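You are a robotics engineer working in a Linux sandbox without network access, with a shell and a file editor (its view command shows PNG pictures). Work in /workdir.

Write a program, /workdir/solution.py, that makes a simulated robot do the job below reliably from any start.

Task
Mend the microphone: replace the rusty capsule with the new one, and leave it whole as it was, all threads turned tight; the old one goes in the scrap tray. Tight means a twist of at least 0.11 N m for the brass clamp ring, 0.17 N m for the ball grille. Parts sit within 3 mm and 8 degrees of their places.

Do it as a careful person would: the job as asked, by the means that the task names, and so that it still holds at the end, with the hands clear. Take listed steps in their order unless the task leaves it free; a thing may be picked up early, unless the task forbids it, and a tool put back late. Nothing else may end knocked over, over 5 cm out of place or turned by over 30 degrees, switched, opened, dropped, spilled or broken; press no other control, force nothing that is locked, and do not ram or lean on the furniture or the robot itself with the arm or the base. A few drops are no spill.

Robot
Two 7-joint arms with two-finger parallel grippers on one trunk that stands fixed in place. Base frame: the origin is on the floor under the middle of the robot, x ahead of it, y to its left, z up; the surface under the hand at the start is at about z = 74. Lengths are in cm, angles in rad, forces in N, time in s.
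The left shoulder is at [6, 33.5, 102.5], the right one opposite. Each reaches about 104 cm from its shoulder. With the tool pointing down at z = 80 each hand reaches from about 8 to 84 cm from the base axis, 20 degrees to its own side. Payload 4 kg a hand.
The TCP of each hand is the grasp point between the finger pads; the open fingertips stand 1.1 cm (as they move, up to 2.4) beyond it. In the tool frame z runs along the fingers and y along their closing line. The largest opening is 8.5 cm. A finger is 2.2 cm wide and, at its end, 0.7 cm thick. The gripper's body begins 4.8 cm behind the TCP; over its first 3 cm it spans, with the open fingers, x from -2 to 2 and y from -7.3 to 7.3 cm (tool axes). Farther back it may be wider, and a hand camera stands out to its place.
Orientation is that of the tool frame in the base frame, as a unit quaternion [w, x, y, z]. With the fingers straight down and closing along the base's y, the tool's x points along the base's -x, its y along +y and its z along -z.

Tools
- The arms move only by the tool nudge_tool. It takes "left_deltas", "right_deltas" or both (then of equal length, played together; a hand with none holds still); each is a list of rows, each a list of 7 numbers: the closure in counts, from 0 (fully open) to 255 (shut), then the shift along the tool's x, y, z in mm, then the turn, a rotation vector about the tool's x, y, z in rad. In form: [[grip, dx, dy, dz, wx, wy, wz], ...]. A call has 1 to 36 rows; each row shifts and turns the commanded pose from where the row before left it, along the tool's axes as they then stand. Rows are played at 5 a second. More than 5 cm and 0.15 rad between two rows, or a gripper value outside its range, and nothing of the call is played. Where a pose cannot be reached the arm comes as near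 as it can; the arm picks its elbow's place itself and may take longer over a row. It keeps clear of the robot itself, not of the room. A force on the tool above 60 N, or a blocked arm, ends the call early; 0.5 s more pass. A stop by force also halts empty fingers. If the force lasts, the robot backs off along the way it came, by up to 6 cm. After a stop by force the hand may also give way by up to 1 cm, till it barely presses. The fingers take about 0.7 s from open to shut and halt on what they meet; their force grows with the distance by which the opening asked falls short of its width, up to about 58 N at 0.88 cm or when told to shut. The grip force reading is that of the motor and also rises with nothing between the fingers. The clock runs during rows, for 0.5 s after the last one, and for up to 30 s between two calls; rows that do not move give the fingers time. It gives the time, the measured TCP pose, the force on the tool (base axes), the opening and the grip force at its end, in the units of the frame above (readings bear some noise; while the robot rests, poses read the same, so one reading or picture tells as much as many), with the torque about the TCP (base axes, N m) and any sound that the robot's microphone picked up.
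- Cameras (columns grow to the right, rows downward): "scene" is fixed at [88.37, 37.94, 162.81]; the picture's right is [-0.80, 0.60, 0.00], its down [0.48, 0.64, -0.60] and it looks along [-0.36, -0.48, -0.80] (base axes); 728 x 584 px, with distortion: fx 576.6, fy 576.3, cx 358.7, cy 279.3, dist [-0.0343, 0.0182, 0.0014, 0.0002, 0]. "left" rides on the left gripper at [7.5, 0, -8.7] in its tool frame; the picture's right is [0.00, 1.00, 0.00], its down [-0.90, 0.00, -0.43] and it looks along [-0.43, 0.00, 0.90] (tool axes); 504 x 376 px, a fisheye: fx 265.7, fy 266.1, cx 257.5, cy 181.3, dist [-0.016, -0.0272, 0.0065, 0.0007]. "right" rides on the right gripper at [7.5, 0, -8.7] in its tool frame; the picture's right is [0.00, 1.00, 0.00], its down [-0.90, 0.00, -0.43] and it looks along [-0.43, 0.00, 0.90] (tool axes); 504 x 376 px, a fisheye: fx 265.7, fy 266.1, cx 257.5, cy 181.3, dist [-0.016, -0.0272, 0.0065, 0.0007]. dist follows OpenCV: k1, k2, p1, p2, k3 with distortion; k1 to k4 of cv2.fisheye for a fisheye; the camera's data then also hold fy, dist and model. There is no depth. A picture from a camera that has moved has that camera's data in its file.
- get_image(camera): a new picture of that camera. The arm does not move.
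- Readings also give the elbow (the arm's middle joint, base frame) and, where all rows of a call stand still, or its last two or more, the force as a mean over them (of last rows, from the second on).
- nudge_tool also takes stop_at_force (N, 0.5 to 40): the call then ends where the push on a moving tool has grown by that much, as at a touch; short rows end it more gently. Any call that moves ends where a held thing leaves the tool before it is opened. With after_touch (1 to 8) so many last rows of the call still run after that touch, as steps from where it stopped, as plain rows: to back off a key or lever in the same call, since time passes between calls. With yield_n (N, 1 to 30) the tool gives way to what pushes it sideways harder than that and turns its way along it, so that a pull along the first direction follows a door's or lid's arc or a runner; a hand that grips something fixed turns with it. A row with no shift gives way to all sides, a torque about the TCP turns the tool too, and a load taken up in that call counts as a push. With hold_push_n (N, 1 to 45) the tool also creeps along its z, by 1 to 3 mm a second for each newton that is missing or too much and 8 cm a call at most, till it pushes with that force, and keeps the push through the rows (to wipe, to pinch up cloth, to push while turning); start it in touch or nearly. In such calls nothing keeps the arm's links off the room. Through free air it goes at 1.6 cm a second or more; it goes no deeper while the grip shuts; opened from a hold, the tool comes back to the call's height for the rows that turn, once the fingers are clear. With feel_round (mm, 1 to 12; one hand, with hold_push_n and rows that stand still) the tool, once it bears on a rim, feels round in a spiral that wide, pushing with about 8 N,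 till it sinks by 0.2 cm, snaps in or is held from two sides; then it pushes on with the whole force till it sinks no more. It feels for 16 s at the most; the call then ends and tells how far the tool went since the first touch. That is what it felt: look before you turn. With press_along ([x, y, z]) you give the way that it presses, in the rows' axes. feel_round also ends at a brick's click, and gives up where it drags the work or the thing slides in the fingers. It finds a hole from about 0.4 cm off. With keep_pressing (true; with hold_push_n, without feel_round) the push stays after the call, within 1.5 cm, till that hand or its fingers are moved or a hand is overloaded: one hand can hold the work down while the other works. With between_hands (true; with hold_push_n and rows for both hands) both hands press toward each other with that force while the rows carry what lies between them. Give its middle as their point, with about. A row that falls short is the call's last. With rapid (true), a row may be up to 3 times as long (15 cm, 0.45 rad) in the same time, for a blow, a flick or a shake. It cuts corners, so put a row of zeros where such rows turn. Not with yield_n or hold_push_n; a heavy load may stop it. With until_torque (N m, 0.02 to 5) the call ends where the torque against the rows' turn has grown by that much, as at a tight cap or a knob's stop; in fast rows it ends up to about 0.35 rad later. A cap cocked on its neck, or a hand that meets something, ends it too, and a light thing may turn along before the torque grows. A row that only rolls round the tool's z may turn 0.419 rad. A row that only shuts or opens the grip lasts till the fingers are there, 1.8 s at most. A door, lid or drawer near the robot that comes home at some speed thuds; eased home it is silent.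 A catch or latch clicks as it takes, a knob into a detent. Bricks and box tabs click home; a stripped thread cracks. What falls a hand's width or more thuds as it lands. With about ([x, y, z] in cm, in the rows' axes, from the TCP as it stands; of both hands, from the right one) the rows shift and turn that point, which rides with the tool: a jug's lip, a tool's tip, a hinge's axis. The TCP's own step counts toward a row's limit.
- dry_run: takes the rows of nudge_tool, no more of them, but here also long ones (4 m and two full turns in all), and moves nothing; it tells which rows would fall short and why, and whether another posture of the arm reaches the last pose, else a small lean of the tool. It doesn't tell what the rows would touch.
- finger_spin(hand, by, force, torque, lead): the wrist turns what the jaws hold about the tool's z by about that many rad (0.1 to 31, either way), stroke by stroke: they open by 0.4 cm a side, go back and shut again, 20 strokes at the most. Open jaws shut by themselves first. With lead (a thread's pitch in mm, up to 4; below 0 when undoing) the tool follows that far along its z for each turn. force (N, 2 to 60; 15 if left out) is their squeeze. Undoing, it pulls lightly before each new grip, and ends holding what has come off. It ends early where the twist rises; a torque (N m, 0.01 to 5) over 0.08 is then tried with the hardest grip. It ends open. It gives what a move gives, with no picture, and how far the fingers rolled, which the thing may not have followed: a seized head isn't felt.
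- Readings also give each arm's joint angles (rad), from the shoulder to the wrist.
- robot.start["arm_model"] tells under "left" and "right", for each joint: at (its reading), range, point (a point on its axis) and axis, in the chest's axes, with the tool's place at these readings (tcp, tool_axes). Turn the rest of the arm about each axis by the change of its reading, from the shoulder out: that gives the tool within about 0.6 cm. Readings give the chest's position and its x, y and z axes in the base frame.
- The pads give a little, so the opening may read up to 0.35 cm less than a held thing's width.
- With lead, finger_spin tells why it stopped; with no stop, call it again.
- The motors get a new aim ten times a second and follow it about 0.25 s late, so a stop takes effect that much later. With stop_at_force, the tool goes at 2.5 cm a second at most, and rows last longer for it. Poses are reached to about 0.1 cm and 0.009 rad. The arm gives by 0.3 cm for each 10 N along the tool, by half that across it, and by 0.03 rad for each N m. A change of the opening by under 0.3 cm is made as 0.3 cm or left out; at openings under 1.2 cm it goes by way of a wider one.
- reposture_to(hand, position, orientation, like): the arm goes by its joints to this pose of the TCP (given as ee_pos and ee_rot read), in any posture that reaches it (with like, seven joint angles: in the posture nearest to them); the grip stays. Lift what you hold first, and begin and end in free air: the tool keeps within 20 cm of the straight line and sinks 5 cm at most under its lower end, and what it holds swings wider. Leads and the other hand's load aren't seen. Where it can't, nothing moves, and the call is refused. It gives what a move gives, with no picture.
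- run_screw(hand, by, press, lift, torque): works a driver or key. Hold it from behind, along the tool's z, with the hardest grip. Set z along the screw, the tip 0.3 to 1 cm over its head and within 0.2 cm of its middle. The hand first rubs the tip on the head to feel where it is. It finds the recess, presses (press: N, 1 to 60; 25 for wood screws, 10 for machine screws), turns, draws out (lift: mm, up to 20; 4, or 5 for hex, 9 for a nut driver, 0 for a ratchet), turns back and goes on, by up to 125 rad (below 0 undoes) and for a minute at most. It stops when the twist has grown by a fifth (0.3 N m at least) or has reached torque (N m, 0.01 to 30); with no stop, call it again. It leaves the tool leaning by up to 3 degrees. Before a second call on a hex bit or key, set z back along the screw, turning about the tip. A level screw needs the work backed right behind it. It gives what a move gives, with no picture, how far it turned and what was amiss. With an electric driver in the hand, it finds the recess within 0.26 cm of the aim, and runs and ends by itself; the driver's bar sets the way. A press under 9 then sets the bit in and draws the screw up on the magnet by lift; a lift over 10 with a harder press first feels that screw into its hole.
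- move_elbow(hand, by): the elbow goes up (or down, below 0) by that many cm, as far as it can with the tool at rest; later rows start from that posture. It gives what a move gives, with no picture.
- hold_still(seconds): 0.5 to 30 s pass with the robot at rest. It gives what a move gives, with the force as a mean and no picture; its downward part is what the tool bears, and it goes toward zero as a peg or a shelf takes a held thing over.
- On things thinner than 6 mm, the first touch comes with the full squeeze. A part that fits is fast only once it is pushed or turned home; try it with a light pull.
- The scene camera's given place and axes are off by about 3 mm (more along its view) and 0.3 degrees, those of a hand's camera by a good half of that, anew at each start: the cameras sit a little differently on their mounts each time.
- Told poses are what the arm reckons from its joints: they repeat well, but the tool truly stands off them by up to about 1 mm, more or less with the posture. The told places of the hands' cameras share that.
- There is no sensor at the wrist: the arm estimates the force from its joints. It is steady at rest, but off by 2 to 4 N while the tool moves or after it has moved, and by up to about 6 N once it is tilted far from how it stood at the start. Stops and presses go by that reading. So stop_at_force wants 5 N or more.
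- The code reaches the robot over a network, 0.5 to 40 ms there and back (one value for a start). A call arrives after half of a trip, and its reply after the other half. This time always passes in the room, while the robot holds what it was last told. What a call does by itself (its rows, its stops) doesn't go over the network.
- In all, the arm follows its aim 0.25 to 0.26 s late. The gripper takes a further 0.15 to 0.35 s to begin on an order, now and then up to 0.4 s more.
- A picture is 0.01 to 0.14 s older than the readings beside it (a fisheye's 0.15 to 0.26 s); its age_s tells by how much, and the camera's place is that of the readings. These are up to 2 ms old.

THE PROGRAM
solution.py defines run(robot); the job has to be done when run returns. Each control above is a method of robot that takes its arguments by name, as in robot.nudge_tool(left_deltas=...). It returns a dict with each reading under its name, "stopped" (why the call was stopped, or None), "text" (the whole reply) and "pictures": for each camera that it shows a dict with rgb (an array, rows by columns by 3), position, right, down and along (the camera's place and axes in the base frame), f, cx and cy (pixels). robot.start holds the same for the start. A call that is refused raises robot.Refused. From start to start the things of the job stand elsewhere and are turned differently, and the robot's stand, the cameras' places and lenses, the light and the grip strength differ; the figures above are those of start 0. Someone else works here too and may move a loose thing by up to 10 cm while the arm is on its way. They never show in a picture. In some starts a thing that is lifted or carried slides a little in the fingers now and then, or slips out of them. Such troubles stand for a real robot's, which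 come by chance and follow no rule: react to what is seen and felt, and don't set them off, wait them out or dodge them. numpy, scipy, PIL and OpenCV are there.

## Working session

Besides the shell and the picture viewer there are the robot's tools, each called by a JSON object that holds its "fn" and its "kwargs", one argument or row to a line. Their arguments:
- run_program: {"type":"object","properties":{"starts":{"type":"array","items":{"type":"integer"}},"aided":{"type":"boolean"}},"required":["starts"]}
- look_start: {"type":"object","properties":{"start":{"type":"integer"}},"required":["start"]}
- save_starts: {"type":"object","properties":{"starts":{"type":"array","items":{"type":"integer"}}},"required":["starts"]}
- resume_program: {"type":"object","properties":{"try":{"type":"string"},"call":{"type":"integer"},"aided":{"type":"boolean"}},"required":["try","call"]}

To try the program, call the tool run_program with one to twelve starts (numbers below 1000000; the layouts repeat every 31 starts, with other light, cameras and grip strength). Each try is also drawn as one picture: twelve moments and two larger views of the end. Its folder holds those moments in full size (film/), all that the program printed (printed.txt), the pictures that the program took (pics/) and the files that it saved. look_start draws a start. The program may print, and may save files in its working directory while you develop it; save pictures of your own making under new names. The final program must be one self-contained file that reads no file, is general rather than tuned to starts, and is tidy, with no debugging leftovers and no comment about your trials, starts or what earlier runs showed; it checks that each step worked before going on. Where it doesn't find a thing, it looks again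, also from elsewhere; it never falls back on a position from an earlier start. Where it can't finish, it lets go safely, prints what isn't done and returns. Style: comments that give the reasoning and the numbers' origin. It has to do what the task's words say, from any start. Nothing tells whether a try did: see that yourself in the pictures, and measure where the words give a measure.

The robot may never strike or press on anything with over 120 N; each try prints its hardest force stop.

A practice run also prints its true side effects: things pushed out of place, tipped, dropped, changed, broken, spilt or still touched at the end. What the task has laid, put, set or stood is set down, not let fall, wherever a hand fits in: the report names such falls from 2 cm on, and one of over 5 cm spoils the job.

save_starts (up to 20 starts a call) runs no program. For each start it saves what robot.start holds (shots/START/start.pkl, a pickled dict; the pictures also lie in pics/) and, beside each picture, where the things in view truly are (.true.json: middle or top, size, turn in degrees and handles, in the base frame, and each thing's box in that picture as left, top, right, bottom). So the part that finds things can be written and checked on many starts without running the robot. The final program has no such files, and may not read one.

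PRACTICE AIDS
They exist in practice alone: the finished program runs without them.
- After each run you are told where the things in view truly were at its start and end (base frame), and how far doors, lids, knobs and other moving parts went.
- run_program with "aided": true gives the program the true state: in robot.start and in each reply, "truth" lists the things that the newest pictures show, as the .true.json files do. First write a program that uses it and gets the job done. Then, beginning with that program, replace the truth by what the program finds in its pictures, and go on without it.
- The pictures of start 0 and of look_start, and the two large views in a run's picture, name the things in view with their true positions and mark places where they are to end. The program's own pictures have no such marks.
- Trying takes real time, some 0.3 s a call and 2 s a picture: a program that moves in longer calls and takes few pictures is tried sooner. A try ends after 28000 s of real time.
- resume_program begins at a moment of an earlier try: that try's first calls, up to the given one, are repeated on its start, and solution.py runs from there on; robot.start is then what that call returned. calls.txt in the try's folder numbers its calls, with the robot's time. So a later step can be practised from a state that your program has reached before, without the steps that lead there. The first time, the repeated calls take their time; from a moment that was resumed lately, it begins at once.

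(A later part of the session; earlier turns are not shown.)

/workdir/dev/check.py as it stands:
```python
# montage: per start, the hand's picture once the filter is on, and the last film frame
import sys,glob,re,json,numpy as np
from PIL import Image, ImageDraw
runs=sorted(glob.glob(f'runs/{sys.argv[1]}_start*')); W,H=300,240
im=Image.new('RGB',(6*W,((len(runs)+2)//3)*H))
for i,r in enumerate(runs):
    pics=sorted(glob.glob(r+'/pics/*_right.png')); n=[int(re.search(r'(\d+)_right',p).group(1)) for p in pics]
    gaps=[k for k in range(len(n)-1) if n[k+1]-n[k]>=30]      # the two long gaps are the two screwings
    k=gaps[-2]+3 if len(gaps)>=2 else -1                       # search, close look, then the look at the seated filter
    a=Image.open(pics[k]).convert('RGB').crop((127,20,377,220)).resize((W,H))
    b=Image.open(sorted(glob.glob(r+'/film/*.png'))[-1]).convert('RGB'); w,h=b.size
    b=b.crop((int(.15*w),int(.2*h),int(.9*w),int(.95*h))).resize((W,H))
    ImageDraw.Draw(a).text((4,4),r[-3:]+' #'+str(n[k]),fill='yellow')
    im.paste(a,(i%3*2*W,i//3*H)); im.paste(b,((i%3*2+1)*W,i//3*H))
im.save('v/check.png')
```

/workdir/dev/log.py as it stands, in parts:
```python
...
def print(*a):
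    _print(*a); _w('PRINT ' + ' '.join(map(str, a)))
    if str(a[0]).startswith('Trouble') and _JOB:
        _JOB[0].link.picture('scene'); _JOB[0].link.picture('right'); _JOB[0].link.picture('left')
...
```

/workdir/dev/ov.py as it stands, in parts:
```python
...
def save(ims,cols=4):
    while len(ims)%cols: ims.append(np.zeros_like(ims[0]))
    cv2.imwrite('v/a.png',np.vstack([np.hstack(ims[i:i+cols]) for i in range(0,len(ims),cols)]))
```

{"fn": "run_program", "kwargs": {
  "starts": [333,334,335,336,337,338,339,340,341,342,343,344]
}}

```text
start 333: the program ran to its end; ended at 522 s after 270 calls; force stops 0; side effects: none; picture: runs/051_start333/film.png
truly, at the start (base frame, cm): new capsule middle [68.8, -27.1, 76.7], turned 109.0 degrees; ball grille middle [64.0, -14.0, 89.7], turned 90.0 degrees; scrap tray top [65.6, 3.2, 74.4], turned 75.0 degrees; microphone leaflet middle [40.3, -20.2, 87.3], turned 92.0 degrees; microphone handle middle [64.0, -14.0, 82.0], turned 90.0 degrees; scrap tray middle [65.6, 3.2, 75.2], turned 75.0 degrees
truly, at the end (base frame, cm): new capsule middle [64.0, -14.0, 89.3], turned 108.0 degrees; ball grille middle [64.0, -14.0, 89.7], turned -53.0 degrees; rusty capsule middle [65.3, 3.3, 76.2], turned 100.0 degrees; scrap tray top [65.6, 3.3, 74.4], turned 75.0 degrees; microphone handle middle [64.0, -14.0, 82.0], turned 90.0 degrees; capsule block middle [68.8, -27.1, 74.9], turned 109.0 degrees; service stand middle [64.0, -14.0, 76.8], turned 90.0 degrees; microphone leaflet middle [40.3, -20.2, 87.3], turned 92.0 degrees; scrap tray middle [65.6, 3.3, 75.2], turned 75.0 degrees
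Trouble: the right arm stopped in row 2 (right hand): the held thing left the tool; the commanded pose is now the measured one.
Trouble: the clamp ring isn't where it was.
The clamp ring is tight: 0.37 N m after 13.1 rad.
The ball grille is tight: 0.40 N m after 15.6 rad.
The microphone is mended.

start 334: the program ran to its end; ended at 453 s after 222 calls; force stops 0; side effects: none; picture: runs/051_start334/film.png
truly, at the start (base frame, cm): new capsule middle [73.3, -26.0, 76.7], turned 62.0 degrees; ball grille middle [69.0, -9.0, 89.7], turned 90.0 degrees; scrap tray top [70.8, 7.1, 74.4], turned 98.0 degrees; microphone leaflet middle [48.6, -21.1, 87.3], turned 87.0 degrees
truly, at the end (base frame, cm): ball grille middle [69.0, -9.0, 89.7], turned 34.0 degrees; rusty capsule middle [70.7, 7.1, 76.2], turned 92.0 degrees; scrap tray top [70.8, 7.1, 74.4], turned 98.0 degrees; microphone handle middle [69.0, -9.0, 82.0], turned 91.0 degrees; microphone leaflet middle [48.6, -21.1, 87.3], turned 87.0 degrees; capsule block middle [73.3, -26.0, 74.9], turned 62.0 degrees; service stand middle [69.0, -9.0, 76.8], turned 90.0 degrees; scrap tray middle [70.8, 7.1, 75.2], turned 98.0 degrees
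The clamp ring is tight: 0.51 N m after 12.8 rad.
The ball grille is tight: 0.35 N m after 15.8 rad.
The microphone is mended.

start 335: the program ran to its end; ended at 450 s after 225 calls; force stops 0; side effects: none; picture: runs/051_start335/film.png
truly, at the start (base frame, cm): new capsule middle [63.6, -6.3, 76.7], turned 84.0 degrees; ball grille middle [59.0, 6.0, 89.7], turned 90.0 degrees; scrap tray top [52.2, 25.6, 74.4], turned 95.0 degrees; microphone leaflet middle [33.0, -7.0, 87.3], turned 89.0 degrees; microphone handle middle [59.0, 6.0, 82.0], turned 90.0 degrees; capsule block middle [63.6, -6.3, 74.9], turned 84.0 degrees; service stand middle [59.0, 6.0, 76.8], turned 90.0 degrees; scrap tray middle [52.2, 25.6, 75.2], turned 95.0 degrees
truly, at the end (base frame, cm): new capsule middle [59.0, 6.0, 89.3], turned 78.0 degrees; ball grille middle [59.0, 6.0, 89.7], turned 11.0 degrees; rusty capsule middle [52.0, 25.8, 76.2], turned 91.0 degrees; scrap tray top [52.2, 25.7, 74.4], turned 95.0 degrees; microphone handle middle [59.0, 6.0, 82.0], turned 86.0 degrees; capsule block middle [63.6, -6.3, 74.9], turned 84.0 degrees; service stand middle [59.0, 6.0, 76.8], turned 90.0 degrees; microphone leaflet middle [33.0, -7.0, 87.3], turned 89.0 degrees; scrap tray middle [52.2, 25.7, 75.2], turned 95.0 degrees
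The clamp ring is tight: 0.46 N m after 13.1 rad.
The ball grille is tight: 0.35 N m after 15.8 rad.
The microphone is mended.

start 336: the program ran to its end; ended at 520 s after 270 calls; force stops 0; side effects: none; picture: runs/051_start336/film.png
truly, at the start (base frame, cm): new capsule middle [60.1, -16.7, 76.7], turned 81.0 degrees; ball grille middle [59.0, 1.0, 89.7], turned 90.0 degrees; scrap tray top [63.6, 17.9, 74.4], turned 115.0 degrees; microphone handle middle [59.0, 1.0, 82.0], turned 90.0 degrees; microphone leaflet middle [37.8, 10.2, 87.3], turned 97.0 degrees; capsule block middle [60.1, -16.7, 74.9], turned 81.0 degrees; service stand middle [59.0, 1.0, 76.8], turned 90.0 degrees
truly, at the end (base frame, cm): new capsule middle [59.1, 1.0, 89.3], turned 79.0 degrees; ball grille middle [59.1, 1.0, 89.7], turned 0.0 degrees; rusty capsule middle [63.3, 17.9, 76.2], turned 91.0 degrees; scrap tray top [63.6, 17.9, 74.4], turned 115.0 degrees; microphone handle middle [59.1, 1.0, 82.0], turned 90.0 degrees; capsule block middle [60.1, -16.7, 74.9], turned 81.0 degrees; service stand middle [59.0, 1.0, 76.8], turned 90.0 degrees; microphone leaflet middle [37.8, 10.2, 87.3], turned 97.0 degrees; scrap tray middle [63.6, 17.9, 75.2], turned 115.0 degrees
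Trouble: the right arm stopped in row 2 (right hand): the held thing left the tool; the commanded pose is now the measured one.
The clamp ring is tight: 0.44 N m after 12.8 rad.
Trouble: the ball grille isn't where it was.
The ball grille is tight: 0.36 N m after 15.9 rad.
The microphone is mended.

start 337: the program ran to its end; ended at 465 s after 240 calls; force stops 0; side effects: none; picture: runs/051_start337/film.png
truly, at the start (base frame, cm): new capsule middle [57.5, -28.4, 76.7], turned 68.0 degrees; ball grille middle [59.0, -9.0, 89.7], turned 90.0 degrees; scrap tray top [59.9, 7.9, 74.4], turned 78.0 degrees; microphone leaflet middle [40.6, -6.8, 87.3], turned 90.0 degrees; microphone handle middle [59.0, -9.0, 82.0], turned 90.0 degrees; capsule block middle [57.5, -28.4, 74.9], turned 68.0 degrees; service stand middle [59.0, -9.0, 76.8], turned 90.0 degrees
truly, at the end (base frame, cm): new capsule middle [59.0, -9.0, 89.3], turned 69.0 degrees; ball grille middle [59.0, -9.0, 89.7], turned -66.0 degrees; rusty capsule middle [59.7, 7.9, 76.2], turned 89.0 degrees; scrap tray top [59.9, 8.0, 74.4], turned 78.0 degrees; microphone handle middle [59.0, -9.0, 82.0], turned 89.0 degrees; service stand middle [59.1, -9.0, 76.8], turned 90.0 degrees; capsule block middle [57.5, -28.4, 74.9], turned 68.0 degrees; microphone leaflet middle [40.6, -6.8, 87.3], turned 90.0 degrees; scrap tray middle [59.9, 8.0, 75.2], turned 78.0 degrees
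The clamp ring is tight: 0.42 N m after 12.9 rad.
The ball grille is tight: 0.32 N m after 15.6 rad.
The microphone is mended.

start 338: the program ran to its end; ended at 474 s after 235 calls; force stops 0; side effects: none; picture: runs/051_start338/film.png
truly, at the start (base frame, cm): new capsule middle [60.9, -21.5, 76.7], turned 72.0 degrees; ball grille middle [64.0, -4.0, 89.7], turned 90.0 degrees; scrap tray top [68.6, 12.6, 74.4], turned 72.0 degrees; microphone leaflet middle [43.9, -2.9, 87.3], turned 94.0 degrees; microphone handle middle [64.0, -4.0, 82.0], turned 90.0 degrees; scrap tray middle [68.6, 12.6, 75.2], turned 72.0 degrees; service stand middle [64.0, -4.0, 76.8], turned 90.0 degrees
truly, at the end (base frame, cm): new capsule middle [64.0, -4.0, 89.3], turned 74.0 degrees; ball grille middle [64.0, -4.0, 89.7], turned 1.0 degrees; rusty capsule middle [68.4, 12.8, 76.2], turned 90.0 degrees; scrap tray top [68.6, 12.7, 74.4], turned 72.0 degrees; microphone handle middle [64.0, -4.0, 82.0], turned 90.0 degrees; capsule block middle [60.9, -21.5, 74.9], turned 72.0 degrees; service stand middle [64.0, -4.0, 76.8], turned 90.0 degrees; microphone leaflet middle [43.9, -2.9, 87.3], turned 94.0 degrees; scrap tray middle [68.6, 12.7, 75.2], turned 72.0 degrees
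The clamp ring is tight: 0.49 N m after 12.9 rad.
The ball grille is tight: 0.62 N m after 15.9 rad.
The microphone is mended.

start 339: the program ran to its end; ended at 467 s after 228 calls; force stops 0; side effects: none; picture: runs/051_start339/film.png
truly, at the start (base frame, cm): new capsule middle [69.7, -16.0, 76.7], turned 61.0 degrees; ball grille middle [64.0, -4.0, 89.7], turned 90.0 degrees; scrap tray top [65.7, 14.4, 74.4], turned 75.0 degrees; microphone leaflet middle [41.0, 9.3, 87.3], turned 93.0 degrees; microphone handle middle [64.0, -4.0, 82.0], turned 90.0 degrees; scrap tray middle [65.7, 14.4, 75.2], turned 75.0 degrees; service stand middle [64.0, -4.0, 76.8], turned 90.0 degrees
truly, at the end (base frame, cm): new capsule middle [64.0, -4.0, 89.3], turned 74.0 degrees; ball grille middle [64.0, -4.0, 89.7], turned 7.0 degrees; rusty capsule middle [65.6, 14.5, 76.2], turned 91.0 degrees; scrap tray top [65.8, 14.4, 74.4], turned 75.0 degrees; microphone handle middle [64.0, -4.0, 82.0], turned 91.0 degrees; capsule block middle [69.7, -16.0, 74.9], turned 61.0 degrees; service stand middle [64.0, -4.0, 76.8], turned 90.0 degrees; microphone leaflet middle [41.0, 9.3, 87.3], turned 93.0 degrees; scrap tray middle [65.8, 14.4, 75.2], turned 75.0 degrees
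The clamp ring is tight: 0.28 N m after 12.9 rad.
The ball grille is tight: 0.33 N m after 15.6 rad.
The microphone is mended.

start 340: the program ran to its end; ended at 481 s after 239 calls; force stops 0; side effects: none; picture: runs/051_start340/film.png
truly, at the start (base frame, cm): new capsule middle [63.0, -27.5, 76.7], turned 123.0 degrees; ball grille middle [59.0, -9.0, 89.7], turned 90.0 degrees; scrap tray top [54.2, 13.6, 74.4], turned 109.0 degrees; microphone leaflet middle [34.0, -6.5, 87.3], turned 83.0 degrees; microphone handle middle [59.0, -9.0, 82.0], turned 90.0 degrees
truly, at the end (base frame, cm): new capsule middle [59.0, -9.0, 89.3], turned 124.0 degrees; ball grille middle [59.0, -9.0, 89.7], turned -66.0 degrees; rusty capsule middle [54.0, 13.8, 76.2], turned 90.0 degrees; scrap tray top [54.2, 13.7, 74.4], turned 109.0 degrees; microphone handle middle [59.0, -9.0, 82.0], turned 90.0 degrees; service stand middle [59.0, -9.0, 76.8], turned 90.0 degrees; capsule block middle [63.0, -27.5, 74.9], turned 123.0 degrees; microphone leaflet middle [34.0, -6.5, 87.3], turned 83.0 degrees; scrap tray middle [54.2, 13.7, 75.2], turned 109.0 degrees
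The clamp ring is tight: 0.34 N m after 12.8 rad.
The ball grille is tight: 0.29 N m after 15.8 rad.
The microphone is mended.

start 341: the program ran to its end; ended at 485 s after 248 calls; force stops 0; side effects: none; picture: runs/051_start341/film.png
truly, at the start (base frame, cm): new capsule middle [55.9, -19.2, 76.7], turned 54.0 degrees; ball grille middle [59.0, -4.0, 89.7], turned 90.0 degrees; scrap tray top [57.3, 21.7, 74.4], turned 82.0 degrees; microphone leaflet middle [33.9, -12.4, 87.3], turned 89.0 degrees; microphone handle middle [59.0, -4.0, 82.0], turned 90.0 degrees; capsule block middle [55.9, -19.2, 74.9], turned 54.0 degrees; service stand middle [59.0, -4.0, 76.8], turned 90.0 degrees; scrap tray middle [57.3, 21.7, 75.2], turned 82.0 degrees
truly, at the end (base frame, cm): new capsule middle [59.0, -4.0, 89.3], turned 52.0 degrees; ball grille middle [59.0, -4.0, 89.7], turned -57.0 degrees; rusty capsule middle [57.2, 21.7, 76.2], turned 91.0 degrees; scrap tray top [57.4, 21.7, 74.4], turned 82.0 degrees; microphone handle middle [59.0, -4.0, 82.0], turned 90.0 degrees; capsule block middle [55.9, -19.2, 74.9], turned 54.0 degrees; service stand middle [59.0, -4.0, 76.8], turned 90.0 degrees; microphone leaflet middle [33.9, -12.4, 87.3], turned 89.0 degrees
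The clamp ring is tight: 0.39 N m after 13.4 rad.
The ball grille is tight: 0.30 N m after 15.6 rad.
The microphone is mended.

start 342: the program ran to its end; ended at 466 s after 224 calls; force stops 0; side effects: none; picture: runs/051_start342/film.png
truly, at the start (base frame, cm): new capsule middle [66.9, -14.6, 76.7], turned 75.0 degrees; ball grille middle [64.0, 1.0, 89.7], turned 90.0 degrees; scrap tray top [68.7, 19.5, 74.4], turned 114.0 degrees; microphone leaflet middle [38.0, -1.3, 87.3], turned 93.0 degrees; microphone handle middle [64.0, 1.0, 82.0], turned 90.0 degrees
truly, at the end (base frame, cm): new capsule middle [64.0, 1.0, 89.3], turned 75.0 degrees; ball grille middle [64.0, 1.0, 89.7], turned 18.0 degrees; rusty capsule middle [68.7, 16.6, 75.5], turned -61.0 degrees; scrap tray top [68.7, 19.5, 74.4], turned 114.0 degrees; microphone handle middle [64.0, 1.0, 82.0], turned 91.0 degrees; capsule block middle [66.8, -14.6, 74.9], turned 75.0 degrees; service stand middle [64.0, 1.0, 76.8], turned 90.0 degrees; microphone leaflet middle [38.0, -1.3, 87.3], turned 93.0 degrees; scrap tray middle [68.7, 19.5, 75.2], turned 114.0 degrees
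The clamp ring is tight: 0.30 N m after 12.8 rad.
The ball grille is tight: 0.36 N m after 15.8 rad.
The microphone is mended.

start 343: the program ran to its end; ended at 464 s after 221 calls; force stops 0; side effects: none; picture: runs/051_start343/film.png
truly, at the start (base frame, cm): new capsule middle [63.0, -11.0, 76.7], turned 62.0 degrees; ball grille middle [64.0, 1.0, 89.7], turned 90.0 degrees; scrap tray top [68.8, 22.2, 74.4], turned 70.0 degrees; microphone leaflet middle [42.8, -0.8, 87.3], turned 101.0 degrees; microphone handle middle [64.0, 1.0, 82.0], turned 90.0 degrees; capsule block middle [63.0, -11.0, 74.9], turned 62.0 degrees; scrap tray middle [68.8, 22.2, 75.2], turned 70.0 degrees
truly, at the end (base frame, cm): new capsule middle [64.1, 1.0, 89.3], turned 62.0 degrees; ball grille middle [64.1, 1.0, 89.7], turned 18.0 degrees; rusty capsule middle [65.7, 21.4, 75.5], turned 132.0 degrees; scrap tray top [68.8, 22.2, 74.4], turned 70.0 degrees; microphone handle middle [64.1, 1.0, 82.0], turned 90.0 degrees; capsule block middle [63.0, -11.1, 74.9], turned 62.0 degrees; service stand middle [64.0, 1.0, 76.8], turned 90.0 degrees; microphone leaflet middle [42.8, -0.8, 87.3], turned 101.0 degrees; scrap tray middle [68.8, 22.2, 75.2], turned 70.0 degrees
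The clamp ring is tight: 0.40 N m after 12.8 rad.
The ball grille is tight: 0.33 N m after 15.8 rad.
The microphone is mended.

start 344: the program ran to its end; ended at 478 s after 235 calls; force stops 0; side effects: none; picture: runs/051_start344/film.png
truly, at the start (base frame, cm): new capsule middle [62.2, -28.2, 76.7], turned 71.0 degrees; ball grille middle [59.0, -9.0, 89.7], turned 90.0 degrees; scrap tray top [61.9, 16.6, 74.4], turned 68.0 degrees; microphone leaflet middle [38.3, -4.9, 87.3], turned 85.0 degrees; microphone handle middle [59.0, -9.0, 82.0], turned 90.0 degrees; scrap tray middle [61.9, 16.6, 75.2], turned 68.0 degrees
truly, at the end (base frame, cm): new capsule middle [59.0, -9.0, 89.3], turned 72.0 degrees; ball grille middle [59.0, -9.0, 89.7], turned -59.0 degrees; rusty capsule middle [61.8, 16.6, 76.2], turned 90.0 degrees; scrap tray top [62.0, 16.6, 74.4], turned 68.0 degrees; microphone handle middle [59.0, -9.0, 82.0], turned 90.0 degrees; service stand middle [59.0, -9.0, 76.8], turned 90.0 degrees; capsule block middle [62.2, -28.2, 74.9], turned 71.0 degrees; microphone leaflet middle [38.3, -4.9, 87.3], turned 85.0 degrees
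The clamp ring is tight: 0.44 N m after 12.8 rad.
The ball grille is tight: 0.42 N m after 15.6 rad.
The microphone is mended.
```

```bash
cd /workdir; python3 dev/check.py 051; python3 - <<'E'
import glob
from PIL import Image, ImageDraw
def names(s): return sorted(p.split('/')[-1][:-4] for p in glob.glob(f'runs/051_start{s}/pics/*_right.png'))
for s in (333,334,336): print(s,[n[:3] for n in names(s)])
L=[(334,n) for n in names(334)[-12:-6]]+[(333,n) for n in names(333) if 122<int(n[:3])<200][-18:]+[(336,n) for n in names(336) if 122<int(n[:3])<200][-12:]+[(336,n) for n in names(336)[-8:-2]]
W,H=256,190
im=Image.new('RGB',(6*W,(len(L)+5)//6*H))
for i,(s,n) in enumerate(L):
    p=Image.open(f'runs/051_start{s}/pics/{n}.png').convert('RGB').resize((W,H)); ImageDraw.Draw(p).text((4,4),f'{s} {n[:3]}',fill='yellow'); im.paste(p,(i%6*W,i//6*H))
im.save('v/troubles051.png')
E
cmp solution.py runs/051_start333/solution.py && cmp solution.py runs/048_start309/solution.py && cmp solution.py runs/049_start321/solution.py && echo "same file in all three batches"
cat runs/048*/printed.txt runs/049*/printed.txt runs/051*/printed.txt | awk '/is tight/{k=$3; v=$6; if(!(k in lo)||v<lo[k])lo[k]=v; if(v>hi[k])hi[k]=v; n[k]++} /mended/{m++} END{for(k in lo)print k,n[k],lo[k],hi[k]; print m" mended"}'; grep -H Trouble runs/048*/printed.txt runs/049*/printed.txt runs/051*/printed.txt | cut -c1-130
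```

```text
333 ['000', '006', '009', '011', '014', '017', '020', '022', '050', '065', '090', '110', '112', '118', '120', '122', '125', '127', '130', '132', '134', '140', '151', '153', '165', '168', '170', '172', '174', '181', '183', '185', '187', '190', '195', '242', '244', '260', '263', '265', '272', '312']
334 ['000', '006', '009', '011', '014', '017', '020', '043', '058', '083', '102', '104', '110', '112', '115', '117', '119', '123', '125', '127', '129', '137', '149', '151', '159', '194', '196', '211', '213', '216', '223', '260']
336 ['000', '006', '009', '011', '014', '017', '020', '042', '058', '084', '104', '106', '112', '115', '117', '119', '121', '125', '127', '129', '137', '149', '151', '164', '166', '168', '171', '173', '181', '220', '222', '239', '241', '243', '249', '251', '254', '256', '258', '266', '312']
same file in all three batches
grille 36 0.26 0.62
ring 36 0.28 0.59
36 mended
runs/048_start310/printed.txt:Trouble: the ball grille is askew in the fingers.
runs/048_start315/printed.txt:Trouble: the right arm stopped in row 5 (right hand): the held thing left the tool; the commanded po
runs/048_start315/printed.txt:Trouble: the ball grille had fallen over.
runs/049_start321/printed.txt:Trouble: the ball grille isn't where it was.
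runs/049_start325/printed.txt:Trouble: the clamp ring has left the fingers.
runs/051_start333/printed.txt:Trouble: the right arm stopped in row 2 (right hand): the held thing left the tool; the commanded po
runs/051_start333/printed.txt:Trouble: the clamp ring isn't where it was.
runs/051_start336/printed.txt:Trouble: the right arm stopped in row 2 (right hand): the held thing left the tool; the commanded po
runs/051_start336/printed.txt:Trouble: the ball grille isn't where it was.
```

View /workdir/v/check.png

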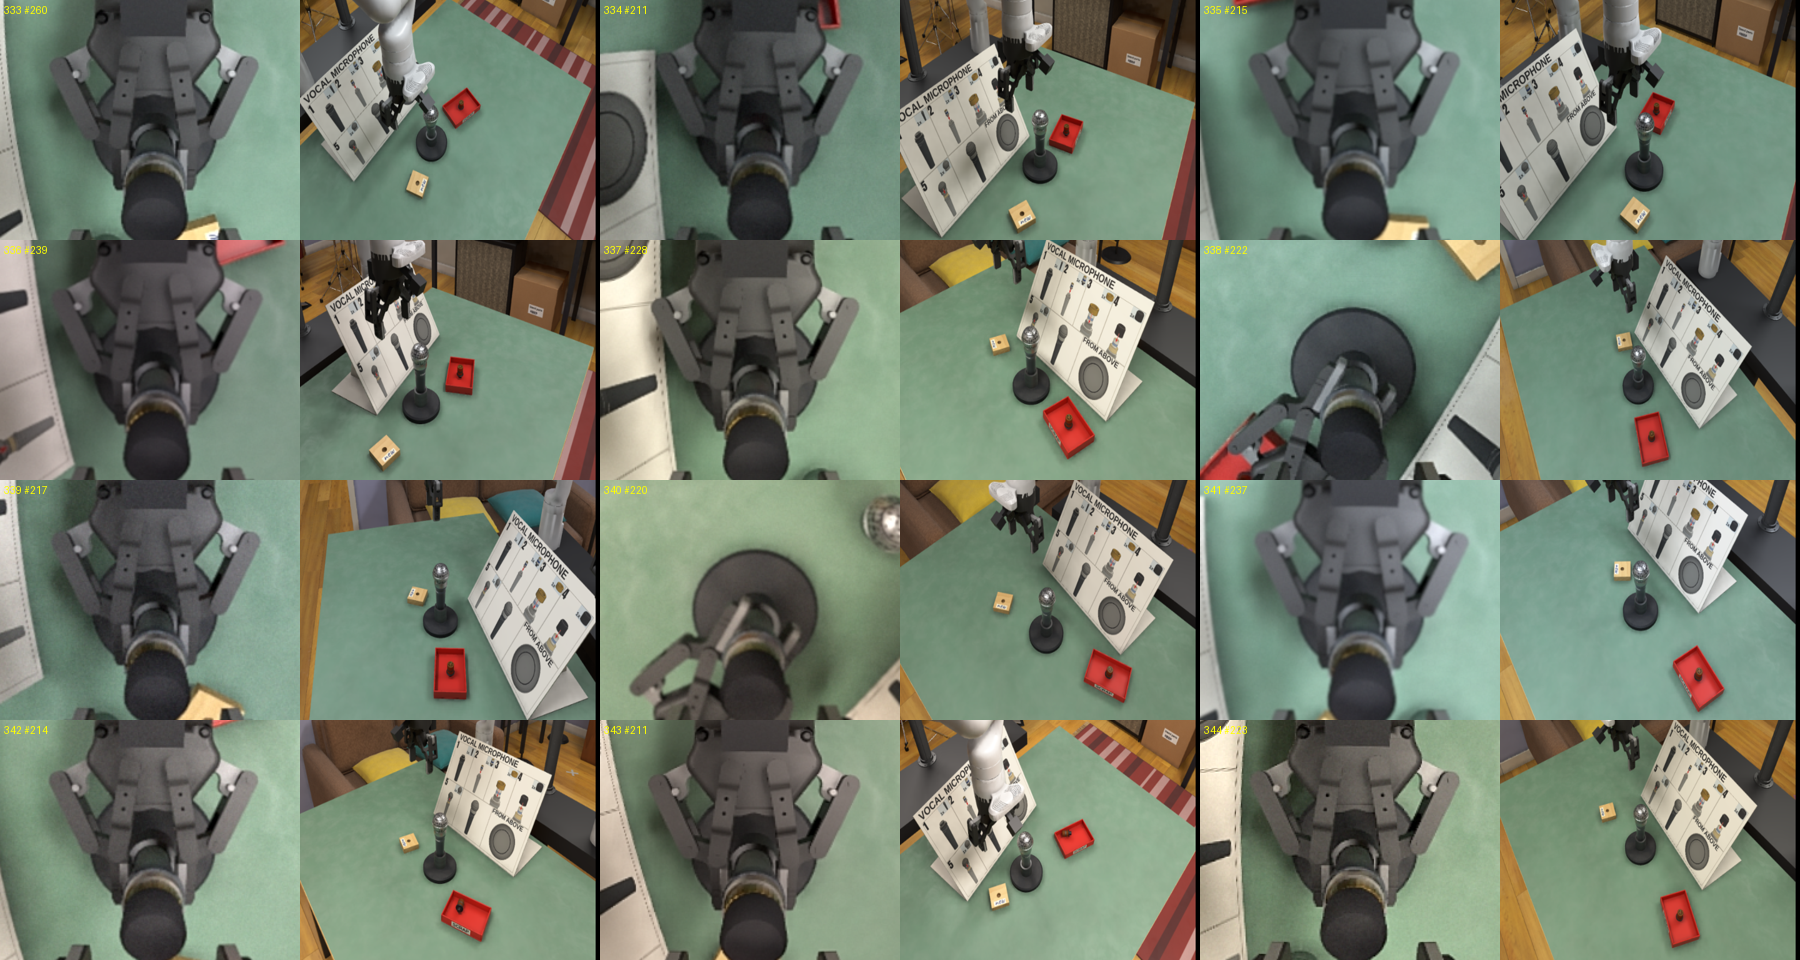

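View /workdir/v/troubles051.png

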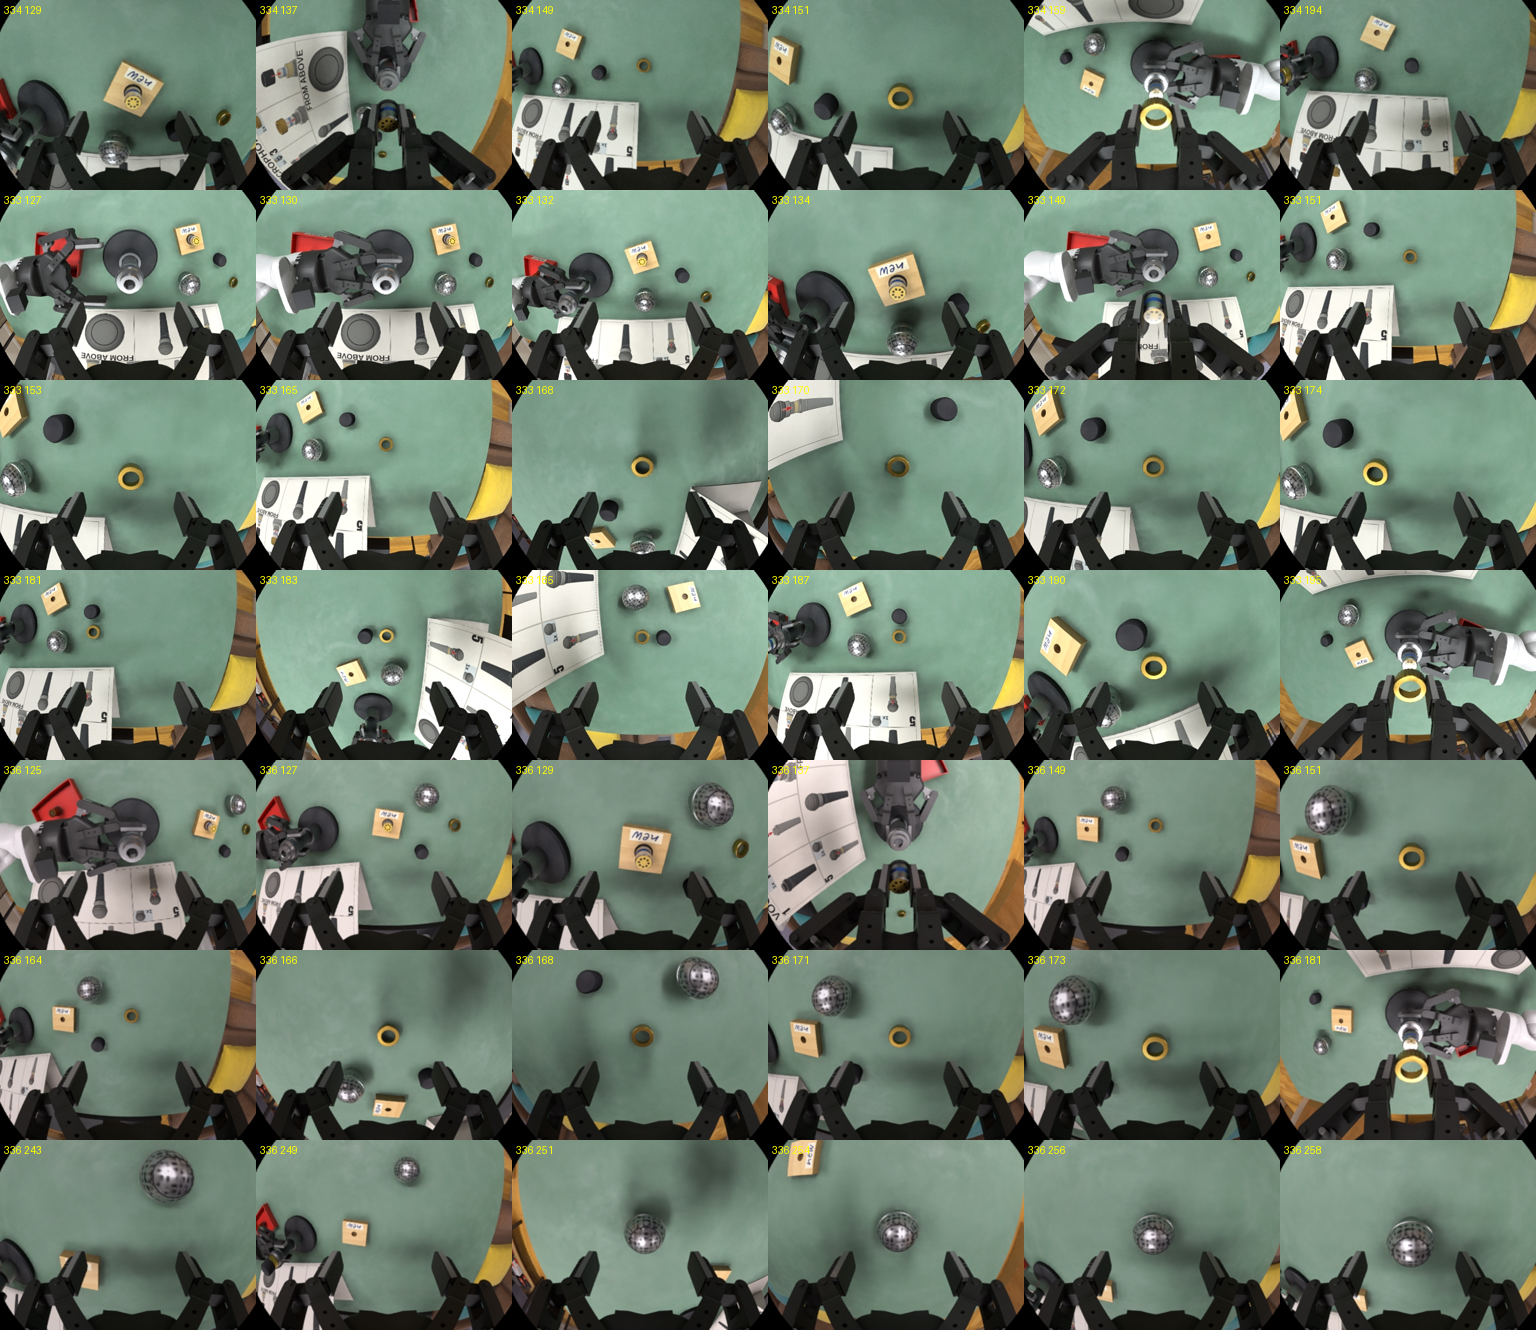

